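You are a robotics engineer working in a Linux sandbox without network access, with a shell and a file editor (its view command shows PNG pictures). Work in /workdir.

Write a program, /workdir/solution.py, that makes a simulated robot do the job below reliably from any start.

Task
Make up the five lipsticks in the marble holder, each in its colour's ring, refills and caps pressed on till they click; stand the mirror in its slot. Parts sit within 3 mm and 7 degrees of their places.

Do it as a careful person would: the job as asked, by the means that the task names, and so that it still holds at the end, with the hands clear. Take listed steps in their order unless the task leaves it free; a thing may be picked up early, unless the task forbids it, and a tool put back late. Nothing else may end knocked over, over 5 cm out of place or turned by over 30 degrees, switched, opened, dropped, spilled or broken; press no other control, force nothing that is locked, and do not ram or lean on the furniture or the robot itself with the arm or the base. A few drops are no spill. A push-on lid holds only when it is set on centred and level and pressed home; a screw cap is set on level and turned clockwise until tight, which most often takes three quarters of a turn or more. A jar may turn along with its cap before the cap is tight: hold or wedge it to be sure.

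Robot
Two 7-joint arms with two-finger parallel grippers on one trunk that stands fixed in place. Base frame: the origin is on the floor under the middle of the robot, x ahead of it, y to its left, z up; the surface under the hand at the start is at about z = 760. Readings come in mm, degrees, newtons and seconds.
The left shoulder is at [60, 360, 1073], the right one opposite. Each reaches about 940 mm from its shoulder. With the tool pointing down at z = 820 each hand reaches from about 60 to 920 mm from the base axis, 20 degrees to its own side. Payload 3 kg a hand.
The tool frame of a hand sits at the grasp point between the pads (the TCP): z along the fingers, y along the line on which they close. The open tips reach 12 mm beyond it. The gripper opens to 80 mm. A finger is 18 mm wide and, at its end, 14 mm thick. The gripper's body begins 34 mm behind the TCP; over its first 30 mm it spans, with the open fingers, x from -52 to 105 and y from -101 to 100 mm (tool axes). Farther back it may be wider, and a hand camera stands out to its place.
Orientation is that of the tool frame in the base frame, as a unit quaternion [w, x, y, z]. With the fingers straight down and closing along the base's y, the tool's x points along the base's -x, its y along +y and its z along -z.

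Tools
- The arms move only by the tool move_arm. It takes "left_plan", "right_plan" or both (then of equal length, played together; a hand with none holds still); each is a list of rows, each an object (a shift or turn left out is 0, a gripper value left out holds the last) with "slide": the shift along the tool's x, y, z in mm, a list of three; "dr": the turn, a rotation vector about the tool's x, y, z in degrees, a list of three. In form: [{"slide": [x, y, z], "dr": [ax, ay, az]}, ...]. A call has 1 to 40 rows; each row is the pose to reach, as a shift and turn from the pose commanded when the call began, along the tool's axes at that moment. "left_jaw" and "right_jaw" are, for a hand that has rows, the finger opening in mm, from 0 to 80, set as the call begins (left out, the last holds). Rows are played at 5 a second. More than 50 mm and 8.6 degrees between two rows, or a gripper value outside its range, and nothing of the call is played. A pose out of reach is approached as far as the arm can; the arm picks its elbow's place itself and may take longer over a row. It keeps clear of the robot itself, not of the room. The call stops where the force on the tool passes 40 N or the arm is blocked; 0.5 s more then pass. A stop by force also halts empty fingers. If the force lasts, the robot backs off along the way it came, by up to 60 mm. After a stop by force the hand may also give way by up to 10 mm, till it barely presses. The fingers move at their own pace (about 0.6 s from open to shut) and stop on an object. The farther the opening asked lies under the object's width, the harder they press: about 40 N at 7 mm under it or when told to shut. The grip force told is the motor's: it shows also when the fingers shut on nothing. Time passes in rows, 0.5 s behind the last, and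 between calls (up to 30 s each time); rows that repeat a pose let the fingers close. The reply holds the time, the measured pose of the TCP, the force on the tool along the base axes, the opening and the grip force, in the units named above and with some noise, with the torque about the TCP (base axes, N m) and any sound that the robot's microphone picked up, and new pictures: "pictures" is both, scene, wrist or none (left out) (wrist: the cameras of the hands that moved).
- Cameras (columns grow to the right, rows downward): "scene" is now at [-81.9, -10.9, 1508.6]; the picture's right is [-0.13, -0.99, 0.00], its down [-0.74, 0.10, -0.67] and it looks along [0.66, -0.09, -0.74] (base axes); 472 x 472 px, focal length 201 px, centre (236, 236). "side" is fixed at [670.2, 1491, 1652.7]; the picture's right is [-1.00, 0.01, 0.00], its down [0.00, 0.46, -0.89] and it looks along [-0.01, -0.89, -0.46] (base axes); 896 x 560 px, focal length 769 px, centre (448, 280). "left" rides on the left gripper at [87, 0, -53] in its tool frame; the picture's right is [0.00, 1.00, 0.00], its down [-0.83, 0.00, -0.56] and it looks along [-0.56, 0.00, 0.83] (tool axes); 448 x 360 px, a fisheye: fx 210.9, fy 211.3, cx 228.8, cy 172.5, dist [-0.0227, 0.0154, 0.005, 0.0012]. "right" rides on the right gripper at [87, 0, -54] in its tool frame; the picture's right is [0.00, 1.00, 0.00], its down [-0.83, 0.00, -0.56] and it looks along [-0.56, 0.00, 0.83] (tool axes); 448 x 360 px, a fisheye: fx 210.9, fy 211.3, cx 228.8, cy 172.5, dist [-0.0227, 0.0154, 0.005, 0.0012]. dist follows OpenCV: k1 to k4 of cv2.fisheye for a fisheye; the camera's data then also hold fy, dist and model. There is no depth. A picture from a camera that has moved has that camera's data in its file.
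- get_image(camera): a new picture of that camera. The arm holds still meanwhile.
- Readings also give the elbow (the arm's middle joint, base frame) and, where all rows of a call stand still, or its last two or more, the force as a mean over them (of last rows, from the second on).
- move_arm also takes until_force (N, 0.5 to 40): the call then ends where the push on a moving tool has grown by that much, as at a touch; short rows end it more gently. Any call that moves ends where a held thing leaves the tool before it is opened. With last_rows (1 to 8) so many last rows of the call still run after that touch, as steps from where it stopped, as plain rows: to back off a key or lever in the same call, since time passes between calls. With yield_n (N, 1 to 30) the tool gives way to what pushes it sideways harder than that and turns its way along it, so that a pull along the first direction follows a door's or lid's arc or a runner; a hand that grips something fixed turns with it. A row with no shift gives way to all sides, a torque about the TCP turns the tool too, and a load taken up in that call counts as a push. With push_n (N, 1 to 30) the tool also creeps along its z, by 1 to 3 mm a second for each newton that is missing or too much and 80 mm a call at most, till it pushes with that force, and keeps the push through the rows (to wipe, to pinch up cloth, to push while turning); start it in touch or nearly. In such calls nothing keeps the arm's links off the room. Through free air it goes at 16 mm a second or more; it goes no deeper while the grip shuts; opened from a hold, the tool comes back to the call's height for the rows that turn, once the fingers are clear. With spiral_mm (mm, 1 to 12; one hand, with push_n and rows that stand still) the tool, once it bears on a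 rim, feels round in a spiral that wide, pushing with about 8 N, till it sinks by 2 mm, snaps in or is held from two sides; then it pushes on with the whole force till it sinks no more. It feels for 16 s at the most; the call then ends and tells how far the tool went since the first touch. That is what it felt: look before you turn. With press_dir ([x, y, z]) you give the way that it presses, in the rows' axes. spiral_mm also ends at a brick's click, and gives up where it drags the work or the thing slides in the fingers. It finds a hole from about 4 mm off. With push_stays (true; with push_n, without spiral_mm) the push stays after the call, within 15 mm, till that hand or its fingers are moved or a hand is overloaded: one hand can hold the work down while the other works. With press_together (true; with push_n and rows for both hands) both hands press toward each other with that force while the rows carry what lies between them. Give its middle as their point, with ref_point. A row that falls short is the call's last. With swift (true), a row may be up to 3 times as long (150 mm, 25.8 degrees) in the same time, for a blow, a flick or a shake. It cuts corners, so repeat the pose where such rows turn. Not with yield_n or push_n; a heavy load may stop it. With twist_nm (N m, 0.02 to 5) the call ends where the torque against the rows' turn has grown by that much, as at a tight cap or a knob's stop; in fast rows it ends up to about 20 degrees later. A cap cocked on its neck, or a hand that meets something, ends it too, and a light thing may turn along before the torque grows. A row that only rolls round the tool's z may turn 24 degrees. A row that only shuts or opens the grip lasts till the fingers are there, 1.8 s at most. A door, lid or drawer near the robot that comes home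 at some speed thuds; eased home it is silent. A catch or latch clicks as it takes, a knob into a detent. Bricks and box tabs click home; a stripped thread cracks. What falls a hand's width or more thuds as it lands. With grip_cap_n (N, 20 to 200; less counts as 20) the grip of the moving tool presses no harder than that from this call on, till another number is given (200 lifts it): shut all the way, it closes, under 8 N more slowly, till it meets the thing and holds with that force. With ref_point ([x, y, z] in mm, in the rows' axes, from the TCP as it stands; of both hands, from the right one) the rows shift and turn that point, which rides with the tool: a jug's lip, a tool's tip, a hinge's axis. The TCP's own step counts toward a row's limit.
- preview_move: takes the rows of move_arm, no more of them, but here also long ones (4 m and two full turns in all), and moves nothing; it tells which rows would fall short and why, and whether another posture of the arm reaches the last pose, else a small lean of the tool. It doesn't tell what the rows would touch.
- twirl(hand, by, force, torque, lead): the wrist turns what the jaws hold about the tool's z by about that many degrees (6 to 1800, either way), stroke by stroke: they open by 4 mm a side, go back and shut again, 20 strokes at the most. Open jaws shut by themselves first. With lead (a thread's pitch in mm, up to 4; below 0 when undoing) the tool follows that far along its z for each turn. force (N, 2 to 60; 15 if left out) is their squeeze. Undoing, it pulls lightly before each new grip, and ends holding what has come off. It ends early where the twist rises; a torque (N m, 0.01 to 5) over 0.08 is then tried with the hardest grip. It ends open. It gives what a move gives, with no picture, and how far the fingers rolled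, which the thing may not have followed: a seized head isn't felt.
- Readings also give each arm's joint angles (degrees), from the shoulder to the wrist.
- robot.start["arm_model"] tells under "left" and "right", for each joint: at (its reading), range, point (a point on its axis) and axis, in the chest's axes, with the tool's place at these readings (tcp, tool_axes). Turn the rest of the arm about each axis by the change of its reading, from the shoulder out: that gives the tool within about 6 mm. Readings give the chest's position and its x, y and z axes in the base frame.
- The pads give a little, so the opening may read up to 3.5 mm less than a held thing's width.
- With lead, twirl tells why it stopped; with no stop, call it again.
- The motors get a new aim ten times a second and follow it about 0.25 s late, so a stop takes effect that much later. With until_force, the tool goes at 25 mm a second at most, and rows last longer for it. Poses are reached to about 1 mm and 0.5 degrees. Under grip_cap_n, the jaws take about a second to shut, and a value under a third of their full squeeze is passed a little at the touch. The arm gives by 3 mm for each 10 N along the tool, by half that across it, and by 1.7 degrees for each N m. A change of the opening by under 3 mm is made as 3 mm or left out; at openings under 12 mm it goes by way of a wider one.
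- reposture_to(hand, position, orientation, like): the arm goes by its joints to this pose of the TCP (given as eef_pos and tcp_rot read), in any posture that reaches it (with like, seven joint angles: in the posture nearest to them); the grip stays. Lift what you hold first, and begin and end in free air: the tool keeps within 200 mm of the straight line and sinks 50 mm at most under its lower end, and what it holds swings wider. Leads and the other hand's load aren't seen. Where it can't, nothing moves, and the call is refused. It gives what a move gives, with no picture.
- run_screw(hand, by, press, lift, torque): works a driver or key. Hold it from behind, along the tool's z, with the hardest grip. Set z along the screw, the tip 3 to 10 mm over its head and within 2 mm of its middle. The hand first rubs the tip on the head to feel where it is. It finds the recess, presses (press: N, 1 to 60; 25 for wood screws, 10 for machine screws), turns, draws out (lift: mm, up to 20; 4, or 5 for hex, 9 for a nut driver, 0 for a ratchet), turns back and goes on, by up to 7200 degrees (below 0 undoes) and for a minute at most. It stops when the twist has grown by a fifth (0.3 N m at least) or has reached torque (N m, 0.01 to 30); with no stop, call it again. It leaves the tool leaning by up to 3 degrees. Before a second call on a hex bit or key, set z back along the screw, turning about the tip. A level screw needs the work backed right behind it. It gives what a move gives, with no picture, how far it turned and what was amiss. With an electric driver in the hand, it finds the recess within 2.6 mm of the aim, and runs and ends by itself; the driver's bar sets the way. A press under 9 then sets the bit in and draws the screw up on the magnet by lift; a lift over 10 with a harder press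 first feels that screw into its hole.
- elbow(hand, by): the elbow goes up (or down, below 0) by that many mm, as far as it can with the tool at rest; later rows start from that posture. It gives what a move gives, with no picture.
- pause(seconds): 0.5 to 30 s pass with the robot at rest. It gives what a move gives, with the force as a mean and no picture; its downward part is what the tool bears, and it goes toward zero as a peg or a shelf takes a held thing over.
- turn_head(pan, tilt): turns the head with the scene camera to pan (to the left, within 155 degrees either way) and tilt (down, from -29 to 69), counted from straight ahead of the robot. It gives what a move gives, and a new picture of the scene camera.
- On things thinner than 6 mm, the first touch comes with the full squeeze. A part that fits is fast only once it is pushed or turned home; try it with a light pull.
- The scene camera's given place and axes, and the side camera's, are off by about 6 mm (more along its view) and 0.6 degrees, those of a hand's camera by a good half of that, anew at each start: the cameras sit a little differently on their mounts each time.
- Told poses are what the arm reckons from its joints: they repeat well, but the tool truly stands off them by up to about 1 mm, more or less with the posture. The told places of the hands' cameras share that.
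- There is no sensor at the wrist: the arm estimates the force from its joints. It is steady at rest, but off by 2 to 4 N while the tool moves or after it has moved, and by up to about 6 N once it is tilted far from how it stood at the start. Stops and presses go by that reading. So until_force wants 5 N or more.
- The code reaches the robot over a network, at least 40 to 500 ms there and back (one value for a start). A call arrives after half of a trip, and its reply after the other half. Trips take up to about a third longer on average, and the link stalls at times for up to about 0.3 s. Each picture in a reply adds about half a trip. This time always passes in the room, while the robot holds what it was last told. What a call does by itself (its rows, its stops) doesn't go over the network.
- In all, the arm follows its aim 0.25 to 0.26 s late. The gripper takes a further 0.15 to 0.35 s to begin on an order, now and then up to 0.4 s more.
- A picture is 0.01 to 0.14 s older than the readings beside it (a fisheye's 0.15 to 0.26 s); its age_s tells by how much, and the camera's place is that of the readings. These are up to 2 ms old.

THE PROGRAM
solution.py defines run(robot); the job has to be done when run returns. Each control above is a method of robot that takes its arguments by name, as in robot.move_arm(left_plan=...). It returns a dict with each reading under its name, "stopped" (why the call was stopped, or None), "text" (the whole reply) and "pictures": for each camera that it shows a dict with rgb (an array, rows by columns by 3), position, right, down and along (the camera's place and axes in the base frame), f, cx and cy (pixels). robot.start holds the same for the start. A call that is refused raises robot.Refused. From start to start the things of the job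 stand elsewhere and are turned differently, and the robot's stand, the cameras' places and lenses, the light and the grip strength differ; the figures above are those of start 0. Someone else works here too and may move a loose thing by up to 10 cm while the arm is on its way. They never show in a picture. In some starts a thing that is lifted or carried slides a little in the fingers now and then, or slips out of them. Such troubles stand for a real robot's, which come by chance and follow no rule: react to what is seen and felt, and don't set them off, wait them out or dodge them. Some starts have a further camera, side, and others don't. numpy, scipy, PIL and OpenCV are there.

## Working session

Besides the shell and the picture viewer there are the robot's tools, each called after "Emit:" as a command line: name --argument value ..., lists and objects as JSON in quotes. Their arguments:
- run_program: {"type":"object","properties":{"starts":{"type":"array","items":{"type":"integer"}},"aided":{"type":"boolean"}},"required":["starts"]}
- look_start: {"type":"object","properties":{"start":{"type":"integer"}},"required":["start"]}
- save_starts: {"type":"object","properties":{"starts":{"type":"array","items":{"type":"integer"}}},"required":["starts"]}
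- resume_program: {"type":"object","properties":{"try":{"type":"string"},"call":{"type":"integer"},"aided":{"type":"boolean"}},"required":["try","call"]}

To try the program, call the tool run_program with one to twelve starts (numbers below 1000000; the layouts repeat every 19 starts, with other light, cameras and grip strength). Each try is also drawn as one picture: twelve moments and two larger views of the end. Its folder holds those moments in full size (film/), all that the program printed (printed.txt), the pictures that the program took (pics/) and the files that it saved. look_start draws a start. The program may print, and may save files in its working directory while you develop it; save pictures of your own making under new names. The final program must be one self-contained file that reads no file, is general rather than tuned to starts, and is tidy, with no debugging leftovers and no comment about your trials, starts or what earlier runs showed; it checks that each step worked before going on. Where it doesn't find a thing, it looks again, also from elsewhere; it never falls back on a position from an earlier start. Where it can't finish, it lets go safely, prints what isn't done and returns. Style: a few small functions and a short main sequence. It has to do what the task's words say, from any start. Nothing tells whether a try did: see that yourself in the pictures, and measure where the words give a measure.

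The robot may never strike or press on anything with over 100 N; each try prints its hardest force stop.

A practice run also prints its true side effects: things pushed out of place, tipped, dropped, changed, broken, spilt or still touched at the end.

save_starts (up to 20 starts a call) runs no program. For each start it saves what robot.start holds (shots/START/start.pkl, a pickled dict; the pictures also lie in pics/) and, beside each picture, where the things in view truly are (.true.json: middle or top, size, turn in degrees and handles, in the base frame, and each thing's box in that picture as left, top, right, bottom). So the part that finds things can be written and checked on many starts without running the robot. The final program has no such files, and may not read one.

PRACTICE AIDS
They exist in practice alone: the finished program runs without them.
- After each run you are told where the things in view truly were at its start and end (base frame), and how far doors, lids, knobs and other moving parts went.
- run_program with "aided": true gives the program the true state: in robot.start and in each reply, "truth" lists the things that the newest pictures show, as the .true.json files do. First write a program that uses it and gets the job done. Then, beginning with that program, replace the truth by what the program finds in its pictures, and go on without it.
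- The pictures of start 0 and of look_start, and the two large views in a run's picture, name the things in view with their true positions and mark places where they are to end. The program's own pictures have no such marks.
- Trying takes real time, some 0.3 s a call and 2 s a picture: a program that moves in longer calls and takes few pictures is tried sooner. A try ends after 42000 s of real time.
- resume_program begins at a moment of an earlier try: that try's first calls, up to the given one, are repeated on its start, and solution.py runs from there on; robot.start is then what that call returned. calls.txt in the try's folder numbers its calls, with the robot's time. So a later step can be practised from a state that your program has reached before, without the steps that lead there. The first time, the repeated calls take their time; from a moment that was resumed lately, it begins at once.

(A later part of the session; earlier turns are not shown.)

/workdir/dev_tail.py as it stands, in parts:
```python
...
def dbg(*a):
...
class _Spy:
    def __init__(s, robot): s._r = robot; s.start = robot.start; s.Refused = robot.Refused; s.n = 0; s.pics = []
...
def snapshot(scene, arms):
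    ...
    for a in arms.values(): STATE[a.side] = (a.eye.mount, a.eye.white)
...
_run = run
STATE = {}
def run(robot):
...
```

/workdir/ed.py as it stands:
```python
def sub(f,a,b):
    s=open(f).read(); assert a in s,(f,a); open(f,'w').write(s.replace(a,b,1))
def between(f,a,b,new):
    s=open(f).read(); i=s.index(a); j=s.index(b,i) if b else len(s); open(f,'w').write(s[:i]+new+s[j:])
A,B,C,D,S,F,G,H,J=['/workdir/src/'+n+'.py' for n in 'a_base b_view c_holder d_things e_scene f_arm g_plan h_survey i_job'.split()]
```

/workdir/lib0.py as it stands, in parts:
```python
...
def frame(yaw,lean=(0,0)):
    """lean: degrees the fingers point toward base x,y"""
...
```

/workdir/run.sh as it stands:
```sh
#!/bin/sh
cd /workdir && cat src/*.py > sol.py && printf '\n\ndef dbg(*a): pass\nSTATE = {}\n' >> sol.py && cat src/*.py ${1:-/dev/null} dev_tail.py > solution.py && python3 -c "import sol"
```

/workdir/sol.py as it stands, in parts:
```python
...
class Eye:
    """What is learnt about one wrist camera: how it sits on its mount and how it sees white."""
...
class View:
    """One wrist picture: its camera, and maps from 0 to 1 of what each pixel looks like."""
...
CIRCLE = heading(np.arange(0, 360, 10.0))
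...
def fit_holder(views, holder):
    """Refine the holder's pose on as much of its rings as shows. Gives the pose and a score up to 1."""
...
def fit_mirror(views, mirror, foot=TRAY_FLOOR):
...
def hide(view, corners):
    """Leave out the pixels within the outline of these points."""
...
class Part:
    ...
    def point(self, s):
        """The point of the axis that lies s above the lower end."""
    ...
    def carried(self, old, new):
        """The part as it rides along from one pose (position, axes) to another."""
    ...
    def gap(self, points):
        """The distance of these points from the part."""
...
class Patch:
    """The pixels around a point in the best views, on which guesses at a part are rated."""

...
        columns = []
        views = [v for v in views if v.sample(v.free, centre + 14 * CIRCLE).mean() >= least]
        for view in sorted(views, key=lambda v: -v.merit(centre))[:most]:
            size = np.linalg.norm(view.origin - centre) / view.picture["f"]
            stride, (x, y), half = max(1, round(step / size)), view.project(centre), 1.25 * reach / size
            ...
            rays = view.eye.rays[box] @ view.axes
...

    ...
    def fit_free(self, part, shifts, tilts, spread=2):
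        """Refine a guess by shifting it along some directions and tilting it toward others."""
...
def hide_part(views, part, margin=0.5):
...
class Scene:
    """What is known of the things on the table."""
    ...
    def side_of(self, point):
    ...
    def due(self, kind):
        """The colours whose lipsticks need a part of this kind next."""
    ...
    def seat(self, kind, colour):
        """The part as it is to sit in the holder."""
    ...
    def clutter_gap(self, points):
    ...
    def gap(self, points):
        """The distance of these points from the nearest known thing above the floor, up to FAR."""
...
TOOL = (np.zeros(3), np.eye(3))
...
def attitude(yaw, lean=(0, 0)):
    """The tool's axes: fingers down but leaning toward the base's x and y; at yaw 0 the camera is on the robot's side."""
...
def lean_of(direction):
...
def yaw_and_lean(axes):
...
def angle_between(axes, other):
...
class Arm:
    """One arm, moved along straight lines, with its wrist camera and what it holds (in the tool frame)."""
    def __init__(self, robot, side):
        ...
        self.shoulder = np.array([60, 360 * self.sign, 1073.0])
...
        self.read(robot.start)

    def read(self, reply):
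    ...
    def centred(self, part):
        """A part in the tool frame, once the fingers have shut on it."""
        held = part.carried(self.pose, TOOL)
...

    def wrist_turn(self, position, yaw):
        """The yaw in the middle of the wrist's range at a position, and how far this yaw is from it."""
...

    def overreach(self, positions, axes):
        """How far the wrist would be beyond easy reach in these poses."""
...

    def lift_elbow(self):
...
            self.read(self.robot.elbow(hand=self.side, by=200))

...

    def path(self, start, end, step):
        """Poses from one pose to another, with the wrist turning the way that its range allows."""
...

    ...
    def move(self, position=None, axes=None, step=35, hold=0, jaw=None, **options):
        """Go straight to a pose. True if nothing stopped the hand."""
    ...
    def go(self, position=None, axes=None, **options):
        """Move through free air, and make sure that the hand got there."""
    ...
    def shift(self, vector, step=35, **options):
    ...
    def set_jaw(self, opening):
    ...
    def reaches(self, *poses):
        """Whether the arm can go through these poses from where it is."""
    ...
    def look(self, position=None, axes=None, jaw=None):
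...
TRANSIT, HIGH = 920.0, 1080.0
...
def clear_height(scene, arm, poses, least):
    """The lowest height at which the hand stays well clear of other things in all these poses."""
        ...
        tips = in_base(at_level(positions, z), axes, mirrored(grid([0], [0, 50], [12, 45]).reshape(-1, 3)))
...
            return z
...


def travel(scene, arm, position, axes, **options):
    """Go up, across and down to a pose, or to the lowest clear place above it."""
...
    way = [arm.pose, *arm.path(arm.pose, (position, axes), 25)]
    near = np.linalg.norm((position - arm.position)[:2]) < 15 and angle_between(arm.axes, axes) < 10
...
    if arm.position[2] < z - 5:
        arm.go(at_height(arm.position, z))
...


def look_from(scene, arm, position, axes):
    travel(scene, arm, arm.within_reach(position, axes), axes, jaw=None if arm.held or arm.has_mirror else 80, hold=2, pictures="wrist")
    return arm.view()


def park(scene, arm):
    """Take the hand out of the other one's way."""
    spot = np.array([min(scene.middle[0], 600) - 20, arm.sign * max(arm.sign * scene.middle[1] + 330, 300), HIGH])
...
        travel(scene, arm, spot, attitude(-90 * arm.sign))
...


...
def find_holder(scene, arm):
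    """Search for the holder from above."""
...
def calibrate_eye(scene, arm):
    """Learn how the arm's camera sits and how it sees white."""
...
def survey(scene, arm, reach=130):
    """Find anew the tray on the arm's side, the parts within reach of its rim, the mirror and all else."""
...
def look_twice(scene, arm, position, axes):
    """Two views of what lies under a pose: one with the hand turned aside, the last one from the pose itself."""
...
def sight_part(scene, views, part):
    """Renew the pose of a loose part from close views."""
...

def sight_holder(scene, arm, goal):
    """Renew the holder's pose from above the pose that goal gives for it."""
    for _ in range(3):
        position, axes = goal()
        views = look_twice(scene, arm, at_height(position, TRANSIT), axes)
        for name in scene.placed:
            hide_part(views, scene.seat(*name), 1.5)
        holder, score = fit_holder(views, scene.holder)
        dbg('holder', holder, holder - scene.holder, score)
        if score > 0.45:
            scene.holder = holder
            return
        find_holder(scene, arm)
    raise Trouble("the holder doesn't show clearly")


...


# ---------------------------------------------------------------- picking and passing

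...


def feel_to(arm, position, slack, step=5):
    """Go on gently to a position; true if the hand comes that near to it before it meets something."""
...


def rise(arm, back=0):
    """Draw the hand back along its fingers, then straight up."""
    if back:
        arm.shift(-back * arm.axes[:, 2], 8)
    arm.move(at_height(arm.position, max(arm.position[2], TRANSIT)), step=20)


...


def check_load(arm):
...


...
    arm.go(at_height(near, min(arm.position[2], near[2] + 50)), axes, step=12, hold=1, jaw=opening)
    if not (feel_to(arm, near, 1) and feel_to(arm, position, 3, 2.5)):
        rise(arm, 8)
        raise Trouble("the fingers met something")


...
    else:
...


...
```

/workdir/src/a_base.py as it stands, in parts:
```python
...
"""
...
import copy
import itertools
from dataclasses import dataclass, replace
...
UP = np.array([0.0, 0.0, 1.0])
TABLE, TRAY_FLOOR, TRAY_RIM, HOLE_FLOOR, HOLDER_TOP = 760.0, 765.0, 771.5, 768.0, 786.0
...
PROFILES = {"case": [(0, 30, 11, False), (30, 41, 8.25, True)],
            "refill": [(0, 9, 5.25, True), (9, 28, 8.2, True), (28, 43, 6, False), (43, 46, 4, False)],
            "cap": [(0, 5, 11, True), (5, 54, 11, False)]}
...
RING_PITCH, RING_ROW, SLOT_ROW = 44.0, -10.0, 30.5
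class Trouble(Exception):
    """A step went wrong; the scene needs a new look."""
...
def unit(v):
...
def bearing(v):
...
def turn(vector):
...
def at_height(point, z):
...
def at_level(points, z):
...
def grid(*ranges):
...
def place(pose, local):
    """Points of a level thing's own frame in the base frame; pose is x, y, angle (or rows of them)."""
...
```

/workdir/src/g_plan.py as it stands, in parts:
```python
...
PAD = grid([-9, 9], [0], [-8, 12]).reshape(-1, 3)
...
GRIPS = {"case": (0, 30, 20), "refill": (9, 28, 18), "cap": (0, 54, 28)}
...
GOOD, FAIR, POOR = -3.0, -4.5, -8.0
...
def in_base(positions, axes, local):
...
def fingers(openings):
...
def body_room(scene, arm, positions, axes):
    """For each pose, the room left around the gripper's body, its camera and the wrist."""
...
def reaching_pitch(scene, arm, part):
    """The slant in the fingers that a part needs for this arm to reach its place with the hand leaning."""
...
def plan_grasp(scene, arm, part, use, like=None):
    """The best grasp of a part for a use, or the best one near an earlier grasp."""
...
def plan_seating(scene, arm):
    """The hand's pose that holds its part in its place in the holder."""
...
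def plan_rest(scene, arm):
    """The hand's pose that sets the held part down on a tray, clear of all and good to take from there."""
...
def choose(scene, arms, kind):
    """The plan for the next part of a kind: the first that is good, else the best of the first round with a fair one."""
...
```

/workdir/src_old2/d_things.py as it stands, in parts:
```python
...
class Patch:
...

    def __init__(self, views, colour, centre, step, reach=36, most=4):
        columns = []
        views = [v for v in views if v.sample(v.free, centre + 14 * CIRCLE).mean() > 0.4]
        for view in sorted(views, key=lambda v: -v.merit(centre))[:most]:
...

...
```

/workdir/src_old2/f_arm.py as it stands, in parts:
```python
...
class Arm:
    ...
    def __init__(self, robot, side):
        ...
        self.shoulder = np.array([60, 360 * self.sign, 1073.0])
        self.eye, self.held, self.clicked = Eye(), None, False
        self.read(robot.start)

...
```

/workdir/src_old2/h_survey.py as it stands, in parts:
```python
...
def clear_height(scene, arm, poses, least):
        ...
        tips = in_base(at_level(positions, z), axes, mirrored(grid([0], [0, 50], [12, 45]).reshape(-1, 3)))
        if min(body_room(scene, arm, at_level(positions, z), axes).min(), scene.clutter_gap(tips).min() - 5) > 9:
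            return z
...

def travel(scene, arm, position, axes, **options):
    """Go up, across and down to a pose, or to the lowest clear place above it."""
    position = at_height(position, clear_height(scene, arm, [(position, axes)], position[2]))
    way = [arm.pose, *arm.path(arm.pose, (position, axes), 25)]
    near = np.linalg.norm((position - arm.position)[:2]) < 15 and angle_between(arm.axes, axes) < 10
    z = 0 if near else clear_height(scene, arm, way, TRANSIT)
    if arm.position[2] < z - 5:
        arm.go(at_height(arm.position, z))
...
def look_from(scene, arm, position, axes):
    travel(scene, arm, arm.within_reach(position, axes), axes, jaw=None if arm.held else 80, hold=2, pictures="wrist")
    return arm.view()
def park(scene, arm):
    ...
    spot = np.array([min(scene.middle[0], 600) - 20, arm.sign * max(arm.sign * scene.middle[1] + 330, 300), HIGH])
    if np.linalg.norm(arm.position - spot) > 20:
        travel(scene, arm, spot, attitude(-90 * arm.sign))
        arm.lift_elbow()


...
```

View /workdir/v/a.png

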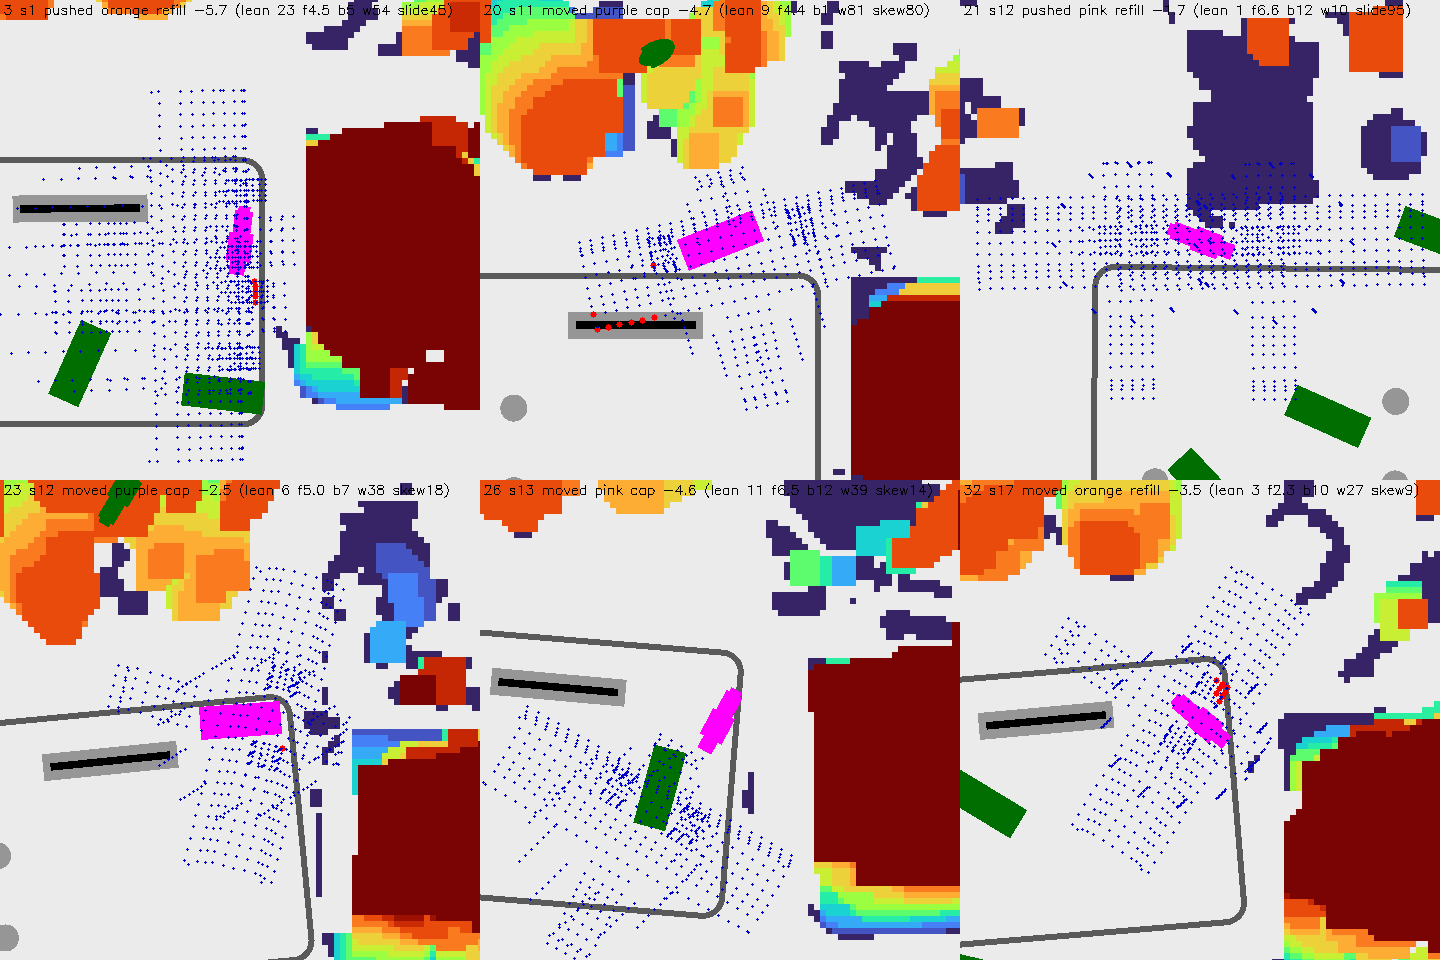

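```bash
cd /workdir; python3 - <<'E'
from ed import *
# --- things
sub(D,"def __init__(self, views, colour, centre, step, reach=36, most=4):","def __init__(self, views, colour, centre, step, reach=36, most=4, least=0.4):")
sub(D,"centre + 14 * CIRCLE).mean() > 0.4]","centre + 14 * CIRCLE).mean() >= least]")
# --- arm
sub(F,"self.eye, self.held, self.clicked = Eye(), None, False","self.eye, self.held, self.has_mirror, self.clicked = Eye(), None, False, False")
between(F,"        held = part.carried(self.pose, TOOL)","    def wrist_turn",'''        held = part.carried(self.pose, TOOL)
        axis = held.axis * ([0, 1, 0] if self.opening > 2 * part.radius + 14 else [1, 0, 1])
        return replace(held, centre=held.centre * [1, 0, 1], axis=unit(axis))

''')
between(F,"    def lift_elbow","    def path",'''    def lift_elbow(self):
        angles = self.reply[f"{self.side}_joint angles"]
        if abs(angles[2]) > 25 and angles[1] > 15:
            self.read(self.robot.elbow(hand=self.side, by=200))

    def untwist(self):
        """Bring a twisted upper arm back to its usual posture; the hand must be high in free air."""
        angles = self.reply[f"{self.side}_joint angles"]
        if abs(angles[2]) > 40:
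            like = [bearing(self.position - self.shoulder), angles[1], 0, angles[3], 0, *angles[5:]]
            with contextlib.suppress(self.robot.Refused):
                self.read(self.robot.reposture_to(hand=self.side, position=list(self.position + 40 * UP),
                                                  orientation=self.reply[f"{self.side}_tcp_rot"], like=like))

''')
sub(A,"import copy\n","import contextlib\nimport copy\n")
# --- survey
sub(H,"if min(body_room(scene, arm, at_level(positions, z), axes).min(), scene.clutter_gap(tips).min() - 5) > 9:",
 "room = min(scene.clutter_gap(tips).min() - 5, scene.gap(tips + 15 * UP).min())\n        if min(body_room(scene, arm, at_level(positions, z), axes).min(), room) > 9:")
sub(H,"    position = at_height(position, clear_height(scene, arm, [(position, axes)], position[2]))\n",
 "    least = max(position[2], arm.has_mirror * (TRANSIT + 30))\n    position = at_height(position, clear_height(scene, arm, [(position, axes)], least))\n")
sub(H,'''    z = 0 if near else clear_height(scene, arm, way, TRANSIT)
''','''    across = np.linalg.norm((position - arm.position)[:2]) > 40 or arm.held
    z = 0 if near else clear_height(scene, arm, way, TRANSIT if across else 900)
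''')
sub(H,"jaw=None if arm.held else 80,","jaw=None if arm.held or arm.has_mirror else 80,")
sub(H,'''    if np.linalg.norm(arm.position - spot) > 20:
        travel(scene, arm, spot, attitude(-90 * arm.sign))
        arm.lift_elbow()
''','''    if np.linalg.norm(arm.position - spot) > 50:
        travel(scene, arm, spot, attitude(-90 * arm.sign))
        if not arm.held:
            arm.untwist()
''')
between(H,"def sight_holder",None,'''def sight_holder(scene, arm, goal):
    """Renew the holder's pose from above the pose that goal gives for it."""
    for _ in range(3):
        position, axes = goal()
        views = look_twice(scene, arm, at_height(position, TRANSIT), axes)
        for name in scene.placed:
            hide_part(views, scene.seat(*name), 1.5)
        holder, score = fit_holder(views, scene.holder)
        dbg('holder', holder, holder - scene.holder, score)
        if score > 0.45:
            scene.holder = holder
            return
        find_holder(scene, arm)
    raise Trouble("the holder doesn't show clearly")


def sight_held(arm):
    """Renew the pose of the held part, which may have slid, from the hand's last picture."""
    part, view = arm.load, View(arm.reply["pictures"][arm.side], arm.eye, arm.opening)
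    patch = Patch([view], part.colour, part.centre, 0.9, least=0)
    found = patch.fit_free(part, np.array([part.axis, arm.axes[:, 1]]), np.zeros((0, 3)))
    free = patch.fit_free(found, np.eye(3), arm.axes.T[:1])
    dbg('held', arm.held.centre, arm.held.axis, 'slid', (found.centre - part.centre) @ arm.axes, found.quality, 'free', (free.centre - part.centre) @ arm.axes, (free.axis - part.axis) @ arm.axes, free.quality)
    note('held', arm)
    if found.quality > 0.3:
        arm.held.centre = arm.held.centre + ((found.centre - part.centre) @ part.axis) * arm.held.axis
''')
open(J,'w').write('''

# ---------------------------------------------------------------- picking and passing

def hover_over(plan):
    return at_height(plan.position - 30 * plan.axes[:, 2], max(plan.position[2] + 85, 875)), plan.axes


def feel_to(arm, position, slack, step=5):
    """Go on gently to a position; true if the hand comes that near to it before it meets something."""
    return arm.move(position, step=step, until_force=7) or np.linalg.norm(arm.position - position) < slack


def rise(arm, back=0):
    """Draw the hand back along its fingers, then straight up."""
    if back:
        arm.shift(-back * arm.axes[:, 2], 8)
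    arm.move(at_height(arm.position, max(arm.position[2], TRANSIT)), step=20)


def holds(arm, part, slack=1.5):
    return -3.2 < arm.opening - 2 * part.radius < slack


def check_load(arm):
    if not holds(arm, arm.held, 40):
        raise Trouble(f"the {arm.held} slipped")


def reach_down(arm, position, axes, opening, way=-UP):
    """Bring the fingers down to a pose, for the last stretch along a way, or back off where they meet something."""
    near = position - 22 * way
    arm.go(at_height(near, min(arm.position[2], near[2] + 50)), axes, step=12, hold=1, jaw=opening)
    if not (feel_to(arm, near, 1) and feel_to(arm, position, 3, 2.5)):
        rise(arm, 8)
        raise Trouble("the fingers met something")


def approach(scene, plan):
    """Look closely at the part, plan anew for where it really is and bring the fingers there."""
    arm, part, before = plan.arm, plan.part, plan.part.centre
    sight_part(scene, look_twice(scene, arm, *hover_over(plan)), part)
    if plan.use == "pushed":
        plan = replace(plan, position=plan.position + part.centre - before)
        plan.score = min(plan.score, -max(np.linalg.norm(part.centre - before), 0))
    else:
        plan = plan_grasp(scene, arm, part, plan.use, plan)
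    dbg('grasp', plan.row, plan.score, plan.position, *yaw_and_lean(plan.axes), plan.opening)
    scene.tried.append((part.centre, plan.axes))
    if plan.score < POOR:
        raise Trouble(f"there is no room for the fingers at the {part}")
    if angle_between(arm.axes, plan.axes) > 5:
        travel(scene, arm, *hover_over(plan))
    if not arm.reaches((plan.position, plan.axes)):
        raise Trouble(f"the {part} can't be reached that way")
    reach_down(arm, plan.position, plan.axes, plan.opening, -UP if plan.use == "pushed" else plan.axes[:, 2])
    return plan


def pick(scene, plan):
    """Take a part and lift it."""
    arm, part, plan = plan.arm, plan.part, approach(scene, plan)
    arm.set_jaw(0)
    if not holds(arm, part, 40 if plan.use == "moved" else 1.5):
        arm.set_jaw(plan.opening)
        rise(arm, 22)
        raise Trouble(f"the fingers missed the {part}")
    arm.held = arm.centred(part)
    scene.parts.remove(part)
    rise(arm, 22)
    check_load(arm)


def push(scene, plan):
    """Push a lying part to where it can be grasped."""
    arm, plan = plan.arm, approach(scene, plan)
    feel_to(arm, arm.position + plan.stroke, 0, 2.5)
    arm.shift(-3 * unit(plan.stroke), 3)
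    rise(arm)
    survey(scene, arm)


def sight_load(giver, taker, part):
    """The part in the giver's fingers as the taker's camera sees it from two sides."""
    spot, lean = part.point(part.length + 45), lean_of(-part.axis)
    views = [taker.look(spot, attitude(yaw, lean), 80) for yaw in (-90 * taker.sign, 0)]
    for view, finger in itertools.product(views, np.split(in_base(*giver.pose, fingers(giver.opening - 2)), 2)):
        hide(view, finger)
    found = Patch(views, part.colour, part.centre, 1.0, least=0).fit_free(part, np.eye(3), np.cross([giver.axes[:, 1]], part.axis))
    dbg('in giver', (found.centre - part.centre) @ giver.axes, (found.axis - part.axis) @ giver.axes, found.quality)
    note('giver', giver)
    if found.quality < 0.25:
        raise Trouble(f"the {part} doesn't show in the fingers")
    giver.held = found.carried(giver.pose, TOOL)
    return found


def pass_over(scene, giver, taker):
    """Hand a part that is held by its lower end to the other hand, which takes it along its axis."""
    lean = np.degrees(np.arccos(-giver.held.axis[2])) / 2
    spot = at_height(scene.middle * [1, 0.5, 1], 880 + 101 * np.sin(np.radians(lean)) - 35 * np.cos(np.radians(lean)))
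    travel(scene, giver, spot, attitude(90 * taker.sign, (0, taker.sign * lean)))
    check_load(giver)
    part = giver.load
    travel(scene, taker, part.point(part.length + 110), attitude(-90 * taker.sign, lean_of(-part.axis)))
    part = sight_load(giver, taker, part)
    pad_top = ((in_base(*giver.pose, PAD) - part.point(0)) @ part.axis).max()
    tips = max(GRIPS[part.kind][2], pad_top + 1.5)
    if tips > GRIPS[part.kind][1] - 4:
        raise Trouble(f"the {part} sits too deep in the fingers")
    pitch = reaching_pitch(scene, taker, part)
    position = part.point(tips + 12 + 9 * np.sin(np.radians(pitch)))
    axes = attitude(0, lean_of(-part.axis)) @ turn([0, pitch, 0])
    taker.go(position + 45 * part.axis, axes, step=12, hold=1, jaw=2 * part.radius + 9)
    taker.move(position + 30 * part.axis, axes, step=8)
    arrived = feel_to(taker, position, 2, 4)
    if arrived:
        taker.set_jaw(0)
    if not (arrived and holds(taker, part)):
        taker.set_jaw(2 * part.radius + 9)
        taker.shift(70 * part.axis, 10)
        raise Trouble(f"the {taker.side} hand didn't get the {part}")
    taker.held, giver.held = taker.centred(part), None
    giver.set_jaw(2 * part.radius + 16)
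    giver.shift(-70 * giver.axes[:, 2], 15)
    park(scene, giver)


def put_down(scene, arm):
    """Set the held part down at a clear place on a tray."""
    position, axes = plan_rest(scene, arm)
    travel(scene, arm, at_height(position, TRANSIT), axes)
    arm.go(position + 55 * UP, axes, step=12)
    if feel_to(arm, position + 6 * UP, 1):
        feel_to(arm, position - 3 * UP, 1, 1)
    scene.parts.append(arm.load)
    arm.set_jaw(arm.opening + 10)
    arm.held = None
    rise(arm, 22)


# ---------------------------------------------------------------- fitting

TAPS = sorted(grid(np.arange(-3, 4), np.arange(-2, 3), [0]).reshape(-1, 3) * 0.9, key=lambda t: np.hypot(t[0], 1.5 * t[1]))[:25]


def lower_into(arm, home, axes, depth):
    """Lower what the hand holds by the last depth to its home pose, tapping around where it meets a rim."""
    for z in (20, 13, 6):
        arm.go(home + (depth + z) * UP, axes, step=10)
    for tap in TAPS[1:]:
        arm.move(at_height(arm.position, home[2] - 5), step=1.5, until_force=7)
        dbg('tap', (arm.position - home) @ axes * [1, 1, -1], arm.force, arm.opening)
        if arm.opening < 3 or arm.position[2] < home[2] - 4:
            break
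        if arm.position[2] < home[2] + 4.5:
            return
        aside = at_level(home + axes @ tap - arm.position, 0)
        arm.shift(6 * UP, 3)
        arm.shift(aside)
    arm.shift((depth + 20) * UP, 6)
    raise Trouble("it doesn't go in")


def press(arm):
    """Press down in steps until a click is heard, the force gets large or the fingers slide."""
    start, pressed = arm.position[2], 0
    while not arm.clicked and arm.force[2] < 30 and arm.position[2] > start - 4 and pressed < 20:
        arm.shift(-2.5 * UP, 1.5, hold=2)
        pressed += 2.5
    dbg('pressed', pressed, arm.position[2] - start, arm.force, arm.clicked)
    arm.shift(max(pressed - start + arm.position[2], 0) * UP, 4)
    return arm.clicked


def press_from_above(scene, arm, seat):
    """Press a cap home by its top, or a refill by its sleeve's shoulder, with the fingertips."""
    top, opening = (28, 13.5) if seat.kind == "refill" else (seat.length, 0)
    arm.shift((seat.point(top)[2] + 18 - arm.position[2]) * UP, 6)
    arm.set_jaw(opening)
    arm.shift(-10 * UP, 1.5, until_force=7)
    return press(arm)


def insert(scene, arm):
    """Put the held part into its place in the holder and press it home."""
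    held = arm.held
    arm.lift_elbow()
    sight_holder(scene, arm, lambda: plan_seating(scene, arm))
    check_load(arm)
    sight_held(arm)
    arm.clicked, seat = False, scene.seat(held.kind, held.colour)
    lower_into(arm, *plan_seating(scene, arm), {"case": 18, "refill": 10, "cap": 48}[held.kind])
    home = held.kind == "case" or press(arm)
    arm.set_jaw(arm.opening + 9)
    arm.held = None
    home = home or press_from_above(scene, arm, seat)
    rise(arm)
    view = arm.look(jaw=80)
    note('seated', arm, holder=scene.holder, placed=scene.placed + [(held.kind, held.colour)])
    dbg('seated', str(seat), home)
    scene.placed.append((held.kind, held.colour))
    if not home:
        print(f"The {seat} is in its place but didn't click.")


def mirror_grasp(arm, frame, point, z):
    yaw = min(frame[2] + np.array([0, 180]), key=lambda yaw: abs(arm.wrist_turn(point, yaw)[1]))
    return at_height(point, z), attitude(yaw)


def take_mirror(scene, arm):
    views = look_twice(scene, arm, *mirror_grasp(arm, scene.mirror, scene.mirror, TRANSIT))
    mirror, score = fit_mirror(views, scene.mirror)
    dbg('mirror', mirror, mirror - scene.mirror, score)
    note('mirror', arm, mirror=mirror)
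    if score < 0.2:
        raise Trouble("the mirror isn't where it was")
    reach_down(arm, *mirror_grasp(arm, mirror, mirror, TRAY_FLOOR + 77), 20)
    arm.set_jaw(0)
    if not 2.5 < arm.opening < 7:
        arm.set_jaw(20)
        raise Trouble("the fingers missed the mirror")
    arm.has_mirror, scene.mirror = True, None
    arm.shift(25 * UP, 4)


def stand_mirror(scene, arm):
    def goal():
        return mirror_grasp(arm, scene.holder, place(scene.holder, [[0, SLOT_ROW, 0]])[0], HOLE_FLOOR + 77)
    sight_holder(scene, arm, goal)
    note('mirror held', arm)
    lower_into(arm, *goal(), 18)
    arm.set_jaw(16)
    arm.has_mirror = False
    rise(arm)
    arm.look(jaw=80)
    note('mirror placed', arm, holder=scene.holder)


# ---------------------------------------------------------------- the job

def fit_next(scene, arms, kind):
    plan = choose(scene, arms, kind)
    arm, other = plan.arm, arms["left" if plan.arm.side == "right" else "right"]
    dbg('==', str(plan.part), plan.use, arm.side, plan.score, plan.stroke)
    snapshot(scene, arms)
    if plan.score < POOR:
        raise Trouble(f"there is no room for the fingers at the {plan.part}")
    park(scene, other)
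    if plan.use == "pushed":
        return push(scene, plan)
    pick(scene, plan)
    if plan.use == "moved":
        put_down(scene, arm)
    elif plan.use == "passed":
        pass_over(scene, arm, other)
        insert(scene, other)
    else:
        insert(scene, arm)


def recover(scene, arms):
    """Empty both hands and look at everything anew."""
    for arm in sorted(arms.values(), key=lambda arm: arm.held is not None):
        rise(arm)
        if arm.held and arm.opening > 6:
            put_down(scene, arm)
        arm.held = None
        park(scene, arm)
    for arm in arms.values():
        survey(scene, arm, 200)


def run(robot):
    scene, arms = Scene(), {side: Arm(robot, side) for side in ("left", "right")}
    for arm in arms.values():
        arm.go(at_height(arm.position, HIGH))
        arm.go(np.array([480, 330 * arm.sign, HIGH]), attitude(0))
    for arm in arms.values():
        calibrate_eye(scene, arm)
        survey(scene, arm)
    troubles = steps = 0
    for kind in PROFILES:
        while scene.due(kind) and troubles < 6 and steps < 40:
            try:
                steps += 1
                fit_next(scene, arms, kind)
            except Trouble as trouble:
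                dbg('TROUBLE', trouble)
                troubles += 1
                recover(scene, arms)
    print(len(scene.placed), 'placed', troubles, 'troubles')
    arm = arms[scene.side_of(scene.mirror)]
    park(scene, arms["left"])
    take_mirror(scene, arm)
    stand_mirror(scene, arm)
    park(scene, arm)
''')
sub(J,'''        plan.score = min(plan.score, -max(np.linalg.norm(part.centre - before), 0))
''','''        plan.score = min(plan.score, -np.linalg.norm(part.centre - before))
''')
sub('/workdir/dev_tail.py',"_run = run\n",'''def note(tag, arm, **more):
    STATE.setdefault('notes', []).append(dict(more, tag=tag, side=arm.side, pic=len(arm.robot.pics) - 1, pose=arm.pose, opening=arm.opening, held=arm.held and dict(vars(arm.held))))
_run = run
''')
E
./run.sh; sed -n '/^def plan_rest/,/^def options/p' src/g_plan.py
```

```text
def plan_rest(scene, arm):
    """The hand's pose that sets the held part down on a tray, clear of all and good to take from there."""
    held, tray, rng = arm.held, scene.trays[arm.side], np.random.default_rng(0)
    pitch = np.degrees(np.arctan2(held.axis[0], -held.axis[2]))
    lean = turn([0, (pitch + 45) % 90 - 45, 0])
    options = []
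    for x, y, yaw in rng.uniform([-60, -90, -180], [60, 90, 180], (250, 3)):
        axes = attitude(yaw) @ lean
        axis = axes @ held.axis
        part = replace(held, centre=place(tray, [[x, y, TRAY_FLOOR + half_height(held.kind, axis[2])]])[0], axis=axis)
        position = part.centre - axes @ held.centre
        room = min(scene.gap(np.vstack(outline(part, 10))).min(), body_room(scene, arm, position, axes),
                   finger_room(scene, position + 3 * UP, axes, arm.opening + 12))
        twist = max(abs(arm.wrist_turn(position, a)[1]) for a in (yaw, yaw if abs(axis[2]) > 0.7 else bearing(axis)))
        options.append((min(room, 4) - max(twist - 120, arm.overreach(position, axes), 0) - np.hypot(x, y) / 100, part, position, axes))
    options = sorted(options, key=lambda o: -o[0])[:5]
    use = "in" if options[0][1].axis[2] > 0.9 else "passed"
    return max(options, key=lambda o: o[0] + plan_grasp(scene, arm, o[1], use).score)[2:]


def options(scene, arms, parts):
```

```bash
cd /workdir; python3 - <<'E'
from ed import *
sub(G,'''        options.append((min(room, 4) - max(twist - 120, arm.overreach(position, axes), 0) - np.hypot(x, y) / 100, part, position, axes))
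    options = sorted(options, key=lambda o: -o[0])[:5]
''','''        apart = min([np.linalg.norm(other.centre - part.centre) for other in scene.parts] + [80])
        options.append((min(room, 4) - max(twist - 120, arm.overreach(position, axes), 0) + apart / 30 - np.hypot(x, y) / 100,
                        part, position, axes))
    options = sorted(options, key=lambda o: -o[0])[:8]
''')
E
./run.sh
```

```text
(no output)
```

Emit:
run_program --starts '[6,9,2,15,1,18]'

```text
start 6: the program ran to its end; ended at 1626 s after 660 calls; force stops 0; side effects: none; picture: runs/019_start6/film.png
truly, at the start (base frame, mm): lipstick holder middle [584.0, -103.0, 773.0], turned -73.0 degrees; red lipstick case middle [659.0, 330.0, 780.0], turned -137.0 degrees; pink lipstick case middle [643.0, -328.0, 785.0], turned 59.0 degrees; orange lipstick case middle [522.0, 146.0, 785.0], turned 175.0 degrees; purple lipstick case middle [638.0, -475.0, 785.0], turned -28.0 degrees; brown lipstick case middle [513.0, 211.0, 785.0], turned -19.0 degrees; two-sided mirror middle [639.0, -405.0, 807.0], turned -83.0 degrees; red lipstick refill middle [455.0, -508.0, 768.0], turned 163.0 degrees; pink lipstick refill middle [592.0, 69.0, 773.0], turned 51.0 degrees; orange lipstick refill middle [576.0, -304.0, 773.0], turned -83.0 degrees; purple lipstick refill middle [616.0, 211.0, 773.0], turned 44.0 degrees; brown lipstick refill middle [501.0, 57.0, 773.0], turned -89.0 degrees; red lipstick cap middle [666.0, 114.0, 771.0], turned -80.0 degrees; pink lipstick cap middle [520.0, -383.0, 776.0], turned -7.0 degrees; orange lipstick cap middle [563.0, 118.0, 776.0], turned 136.0 degrees; purple lipstick cap middle [571.0, -409.0, 776.0], turned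 -62.0 degrees
truly, at the end (base frame, mm): lipstick holder middle [584.0, -103.0, 773.0], turned -73.0 degrees; red lipstick case middle [550.0, -22.0, 788.0], turned 161.0 degrees; pink lipstick case middle [562.0, -63.0, 788.0], turned 54.0 degrees; orange lipstick case middle [574.0, -105.0, 788.0], turned 111.0 degrees; purple lipstick case middle [588.0, -147.0, 788.0], turned 51.0 degrees; brown lipstick case middle [600.0, -190.0, 788.0], turned 172.0 degrees; two-sided mirror middle [614.0, -94.0, 810.0], turned -73.0 degrees; red lipstick refill middle [550.0, -22.0, 822.0], turned -154.0 degrees; pink lipstick refill middle [562.0, -63.0, 822.0], turned -128.0 degrees; orange lipstick refill middle [574.0, -105.0, 822.0], turned -163.0 degrees; purple lipstick refill middle [588.0, -147.0, 822.0], turned -178.0 degrees; brown lipstick refill middle [600.0, -190.0, 822.0], turned -154.0 degrees; red lipstick cap middle [550.0, -22.0, 825.0], turned -165.0 degrees; pink lipstick cap middle [562.0, -63.0, 825.0], turned -105.0 degrees; orange lipstick cap middle [574.0, -105.0, 825.0], turned -165.0 degrees; purple lipstick cap middle [588.0, -147.0, 825.0], turned -3.0 degrees
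15 placed 1 troubles

start 9: the program ran to its end; ended at 1656 s after 659 calls; force stops 0; side effects: none; picture: runs/019_start9/film.png
truly, at the start (base frame, mm): lipstick holder middle [688.0, -59.0, 773.0], turned -78.0 degrees; red lipstick case middle [764.0, 102.0, 780.0], turned 42.0 degrees; pink lipstick case middle [722.0, -311.0, 785.0], turned -1.0 degrees; orange lipstick case middle [695.0, 208.0, 785.0], turned 60.0 degrees; purple lipstick case middle [660.0, -457.0, 785.0], turned -62.0 degrees; brown lipstick case middle [789.0, 322.0, 785.0], turned -33.0 degrees; two-sided mirror middle [773.0, -349.0, 807.0], turned -89.0 degrees; red lipstick refill middle [694.0, -388.0, 773.0], turned 52.0 degrees; pink lipstick refill middle [605.0, 242.0, 768.0], turned 154.0 degrees; orange lipstick refill middle [610.0, -426.0, 768.0], turned 70.0 degrees; purple lipstick refill middle [678.0, 313.0, 773.0], turned -73.0 degrees; brown lipstick refill middle [818.0, 116.0, 768.0], turned 3.0 degrees; red lipstick cap middle [613.0, 384.0, 771.0], turned 86.0 degrees; pink lipstick cap middle [674.0, -250.0, 776.0], turned -18.0 degrees; orange lipstick cap middle [696.0, 264.0, 776.0], turned 9.0 degrees; purple lipstick cap middle [669.0, -313.0, 776.0], turned -116.0 degrees
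truly, at the end (base frame, mm): lipstick holder middle [688.0, -59.0, 773.0], turned -78.0 degrees; red lipstick case middle [660.0, 25.0, 788.0], turned -21.0 degrees; pink lipstick case middle [668.0, -18.0, 788.0], turned -67.0 degrees; orange lipstick case middle [678.0, -60.0, 788.0], turned -13.0 degrees; purple lipstick case middle [687.0, -104.0, 788.0], turned 108.0 degrees; brown lipstick case middle [697.0, -146.0, 788.0], turned -99.0 degrees; two-sided mirror middle [718.0, -52.0, 810.0], turned -77.0 degrees; red lipstick refill middle [660.0, 25.0, 822.0], turned -177.0 degrees; pink lipstick refill middle [668.0, -18.0, 822.0], turned -136.0 degrees; orange lipstick refill middle [678.0, -60.0, 822.0], turned -157.0 degrees; purple lipstick refill middle [687.0, -104.0, 822.0], turned 177.0 degrees; brown lipstick refill middle [697.0, -146.0, 822.0], turned -157.0 degrees; red lipstick cap middle [660.0, 25.0, 825.0], turned 158.0 degrees; pink lipstick cap middle [668.0, -18.0, 825.0], turned -165.0 degrees; orange lipstick cap middle [678.0, -60.0, 825.0], turned -170.0 degrees; purple lipstick cap middle [687.0, -104.0, 825.0], turned 66.0 degrees
15 placed 1 troubles

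start 2: the program ran to its end; ended at 1491 s after 654 calls; force stops 0; side effects: none; picture: runs/019_start2/film.png
truly, at the start (base frame, mm): lipstick holder middle [507.0, 46.0, 773.0], turned 164.0 degrees; red lipstick case middle [473.0, 158.0, 780.0], turned -27.0 degrees; pink lipstick case middle [410.0, -280.0, 780.0], turned -167.0 degrees; orange lipstick case middle [464.0, 351.0, 785.0], turned -172.0 degrees; purple lipstick case middle [501.0, -318.0, 785.0], turned 138.0 degrees; brown lipstick case middle [475.0, 302.0, 785.0], turned 40.0 degrees; two-sided mirror middle [568.0, -330.0, 807.0], turned -90.0 degrees; red lipstick refill middle [630.0, -208.0, 768.0], turned -35.0 degrees; pink lipstick refill middle [408.0, 402.0, 768.0], turned -114.0 degrees; orange lipstick refill middle [513.0, -364.0, 773.0], turned 95.0 degrees; purple lipstick refill middle [565.0, 378.0, 773.0], turned 130.0 degrees; brown lipstick refill middle [553.0, 159.0, 768.0], turned -10.0 degrees; red lipstick cap middle [515.0, 363.0, 776.0], turned -119.0 degrees; pink lipstick cap middle [465.0, -437.0, 776.0], turned -6.0 degrees; orange lipstick cap middle [401.0, 244.0, 771.0], turned 75.0 degrees; purple lipstick cap middle [448.0, -328.0, 776.0], turned -109.0 degrees
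truly, at the end (base frame, mm): lipstick holder middle [507.0, 46.0, 773.0], turned 164.0 degrees; red lipstick case middle [595.0, 31.0, 788.0], turned 86.0 degrees; pink lipstick case middle [552.0, 44.0, 788.0], turned -33.0 degrees; orange lipstick case middle [510.0, 55.0, 788.0], turned -179.0 degrees; purple lipstick case middle [468.0, 67.0, 788.0], turned -57.0 degrees; brown lipstick case middle [425.0, 80.0, 788.0], turned 35.0 degrees; two-sided mirror middle [573.0, -353.0, 807.0], turned -92.0 degrees; red lipstick refill middle [595.0, 31.0, 822.0], turned -113.0 degrees; pink lipstick refill middle [552.0, 44.0, 822.0], turned -117.0 degrees; orange lipstick refill middle [510.0, 55.0, 822.0], turned -95.0 degrees; purple lipstick refill middle [468.0, 67.0, 822.0], turned -117.0 degrees; brown lipstick refill middle [425.0, 80.0, 822.0], turned -93.0 degrees; red lipstick cap middle [595.0, 31.0, 825.0], turned -105.0 degrees; pink lipstick cap middle [552.0, 44.0, 825.0], turned -105.0 degrees; orange lipstick cap middle [510.0, 55.0, 825.0], turned -116.0 degrees; purple lipstick cap middle [468.0, 67.0, 825.0], turned -105.0 degrees
15 placed 1 troubles
CRASH <run_path>.Trouble: the mirror isn't where it was

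start 15: the program ran to its end; ended at 621 s after 247 calls; force stops 0; side effects: none; picture: runs/019_start15/film.png
truly, at the start (base frame, mm): lipstick holder middle [431.0, -7.0, 773.0], turned 82.0 degrees; red lipstick case middle [345.0, 125.0, 771.0], turned 178.0 degrees; pink lipstick case middle [402.0, -334.0, 785.0], turned 0.0 degrees; orange lipstick case middle [432.0, 291.0, 785.0], turned 91.0 degrees; purple lipstick case middle [487.0, -196.0, 785.0], turned -101.0 degrees; brown lipstick case middle [371.0, 384.0, 785.0], turned -178.0 degrees; two-sided mirror middle [464.0, -297.0, 807.0], turned -94.0 degrees; red lipstick refill middle [441.0, -371.0, 773.0], turned 22.0 degrees; pink lipstick refill middle [319.0, 433.0, 768.0], turned 94.0 degrees; orange lipstick refill middle [429.0, -247.0, 773.0], turned 161.0 degrees; purple lipstick refill middle [391.0, 362.0, 773.0], turned 0.0 degrees; brown lipstick refill middle [367.0, 247.0, 773.0], turned 39.0 degrees; red lipstick cap middle [445.0, 342.0, 776.0], turned 146.0 degrees; pink lipstick cap middle [356.0, -339.0, 776.0], turned -65.0 degrees; orange lipstick cap middle [511.0, 204.0, 771.0], turned -11.0 degrees; purple lipstick cap middle [469.0, -384.0, 776.0], turned 66.0 degrees
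truly, at the end (base frame, mm): lipstick holder middle [431.0, -7.0, 773.0], turned 82.0 degrees; red lipstick case middle [430.0, -95.0, 788.0], turned -66.0 degrees; pink lipstick case middle [435.0, -52.0, 788.0], turned 29.0 degrees; orange lipstick case middle [441.0, -8.0, 788.0], turned 5.0 degrees; purple lipstick case middle [446.0, 35.0, 788.0], turned -131.0 degrees; brown lipstick case middle [453.0, 79.0, 788.0], turned 114.0 degrees; two-sided mirror middle [464.0, -297.0, 807.0], turned -94.0 degrees; red lipstick refill middle [441.0, -371.0, 773.0], turned 22.0 degrees; pink lipstick refill middle [319.0, 433.0, 768.0], turned 94.0 degrees; orange lipstick refill middle [367.0, -258.0, 773.0], turned -86.0 degrees; purple lipstick refill middle [392.0, 360.0, 773.0], turned -73.0 degrees; brown lipstick refill middle [453.0, 79.0, 822.0], turned -175.0 degrees; red lipstick cap middle [445.0, 342.0, 776.0], turned 146.0 degrees; pink lipstick cap middle [356.0, -339.0, 776.0], turned 32.0 degrees; orange lipstick cap middle [511.0, 204.0, 771.0], turned -11.0 degrees; purple lipstick cap middle [469.0, -384.0, 776.0], turned -32.0 degrees
CRASH <run_path>.Trouble: the right hand fell short

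start 1: the program ran to its end; ended at 1689 s after 664 calls; force stops 1, the hardest at 40 N; side effects: none; picture: runs/019_start1/film.png
truly, at the start (base frame, mm): lipstick holder middle [531.0, 23.0, 773.0], turned -91.0 degrees; red lipstick case middle [479.0, 478.0, 780.0], turned -147.0 degrees; pink lipstick case middle [492.0, -275.0, 785.0], turned -90.0 degrees; orange lipstick case middle [562.0, 322.0, 785.0], turned -132.0 degrees; purple lipstick case middle [615.0, -273.0, 780.0], turned 121.0 degrees; brown lipstick case middle [514.0, 427.0, 785.0], turned -82.0 degrees; two-sided mirror middle [547.0, -275.0, 807.0], turned -90.0 degrees; red lipstick refill middle [559.0, -169.0, 773.0], turned 159.0 degrees; pink lipstick refill middle [408.0, 236.0, 768.0], turned -174.0 degrees; orange lipstick refill middle [525.0, -382.0, 773.0], turned 84.0 degrees; purple lipstick refill middle [405.0, 469.0, 768.0], turned -124.0 degrees; brown lipstick refill middle [525.0, 196.0, 768.0], turned -90.0 degrees; red lipstick cap middle [459.0, 382.0, 776.0], turned 105.0 degrees; pink lipstick cap middle [425.0, -369.0, 776.0], turned 83.0 degrees; orange lipstick cap middle [584.0, 398.0, 776.0], turned 87.0 degrees; purple lipstick cap middle [444.0, -275.0, 776.0], turned -26.0 degrees
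truly, at the end (base frame, mm): lipstick holder middle [531.0, 23.0, 773.0], turned -91.0 degrees; red lipstick case middle [523.0, 112.0, 788.0], turned 130.0 degrees; pink lipstick case middle [522.0, 67.0, 788.0], turned -177.0 degrees; orange lipstick case middle [521.0, 24.0, 788.0], turned 147.0 degrees; purple lipstick case middle [520.0, -21.0, 788.0], turned -144.0 degrees; brown lipstick case middle [533.0, 346.0, 785.0], turned -154.0 degrees; two-sided mirror middle [565.0, 23.0, 810.0], turned -91.0 degrees; red lipstick refill middle [523.0, 112.0, 822.0], turned -170.0 degrees; pink lipstick refill middle [522.0, 67.0, 822.0], turned -169.0 degrees; orange lipstick refill middle [525.0, -382.0, 773.0], turned 84.0 degrees; purple lipstick refill middle [520.0, -21.0, 822.0], turned 165.0 degrees; brown lipstick refill middle [516.0, -217.0, 788.0], turned 52.0 degrees; red lipstick cap middle [460.0, 386.0, 776.0], turned -164.0 degrees; pink lipstick cap middle [425.0, -369.0, 776.0], turned -173.0 degrees; orange lipstick cap middle [585.0, 403.0, 776.0], turned 177.0 degrees; purple lipstick cap middle [444.0, -275.0, 776.0], turned 69.0 degrees
8 placed 6 troubles

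start 18: the program ran to its end; ended at 1710 s after 692 calls; force stops 0; side effects: none; picture: runs/019_start18/film.png
truly, at the start (base frame, mm): lipstick holder middle [477.0, -112.0, 773.0], turned 101.0 degrees; red lipstick case middle [394.0, 256.0, 785.0], turned 139.0 degrees; pink lipstick case middle [390.0, -327.0, 785.0], turned -39.0 degrees; orange lipstick case middle [411.0, 198.0, 785.0], turned 50.0 degrees; purple lipstick case middle [358.0, -493.0, 780.0], turned 6.0 degrees; brown lipstick case middle [356.0, 52.0, 780.0], turned -32.0 degrees; two-sided mirror middle [518.0, -430.0, 807.0], turned -90.0 degrees; red lipstick refill middle [566.0, -368.0, 768.0], turned 180.0 degrees; pink lipstick refill middle [532.0, 299.0, 773.0], turned -123.0 degrees; orange lipstick refill middle [471.0, -392.0, 773.0], turned -53.0 degrees; purple lipstick refill middle [526.0, 132.0, 773.0], turned -166.0 degrees; brown lipstick refill middle [342.0, 261.0, 768.0], turned -127.0 degrees; red lipstick cap middle [462.0, 43.0, 771.0], turned -166.0 degrees; pink lipstick cap middle [526.0, -353.0, 776.0], turned 120.0 degrees; orange lipstick cap middle [482.0, 321.0, 776.0], turned -8.0 degrees; purple lipstick cap middle [445.0, -473.0, 776.0], turned -25.0 degrees
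truly, at the end (base frame, mm): lipstick holder middle [477.0, -112.0, 773.0], turned 101.0 degrees; red lipstick case middle [503.0, -196.0, 788.0], turned 68.0 degrees; pink lipstick case middle [494.0, -154.0, 788.0], turned 67.0 degrees; orange lipstick case middle [486.0, -110.0, 788.0], turned -22.0 degrees; purple lipstick case middle [478.0, -67.0, 788.0], turned 112.0 degrees; brown lipstick case middle [471.0, -24.0, 788.0], turned 38.0 degrees; two-sided mirror middle [447.0, -118.0, 810.0], turned -80.0 degrees; pink lipstick refill middle [494.0, -154.0, 822.0], turned 178.0 degrees; orange lipstick refill middle [486.0, -110.0, 822.0], turned 176.0 degrees; purple lipstick refill middle [478.0, -67.0, 822.0], turned 178.0 degrees; brown lipstick refill middle [471.0, -24.0, 822.0], turned -169.0 degrees; red lipstick cap middle [503.0, -196.0, 825.0], turned -170.0 degrees; pink lipstick cap middle [494.0, -154.0, 825.0], turned -165.0 degrees; orange lipstick cap middle [486.0, -110.0, 825.0], turned -167.0 degrees; purple lipstick cap middle [478.0, -67.0, 825.0], turned -157.0 degrees; brown lipstick cap middle [471.0, -24.0, 825.0], turned -175.0 degrees
15 placed 1 troubles
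```

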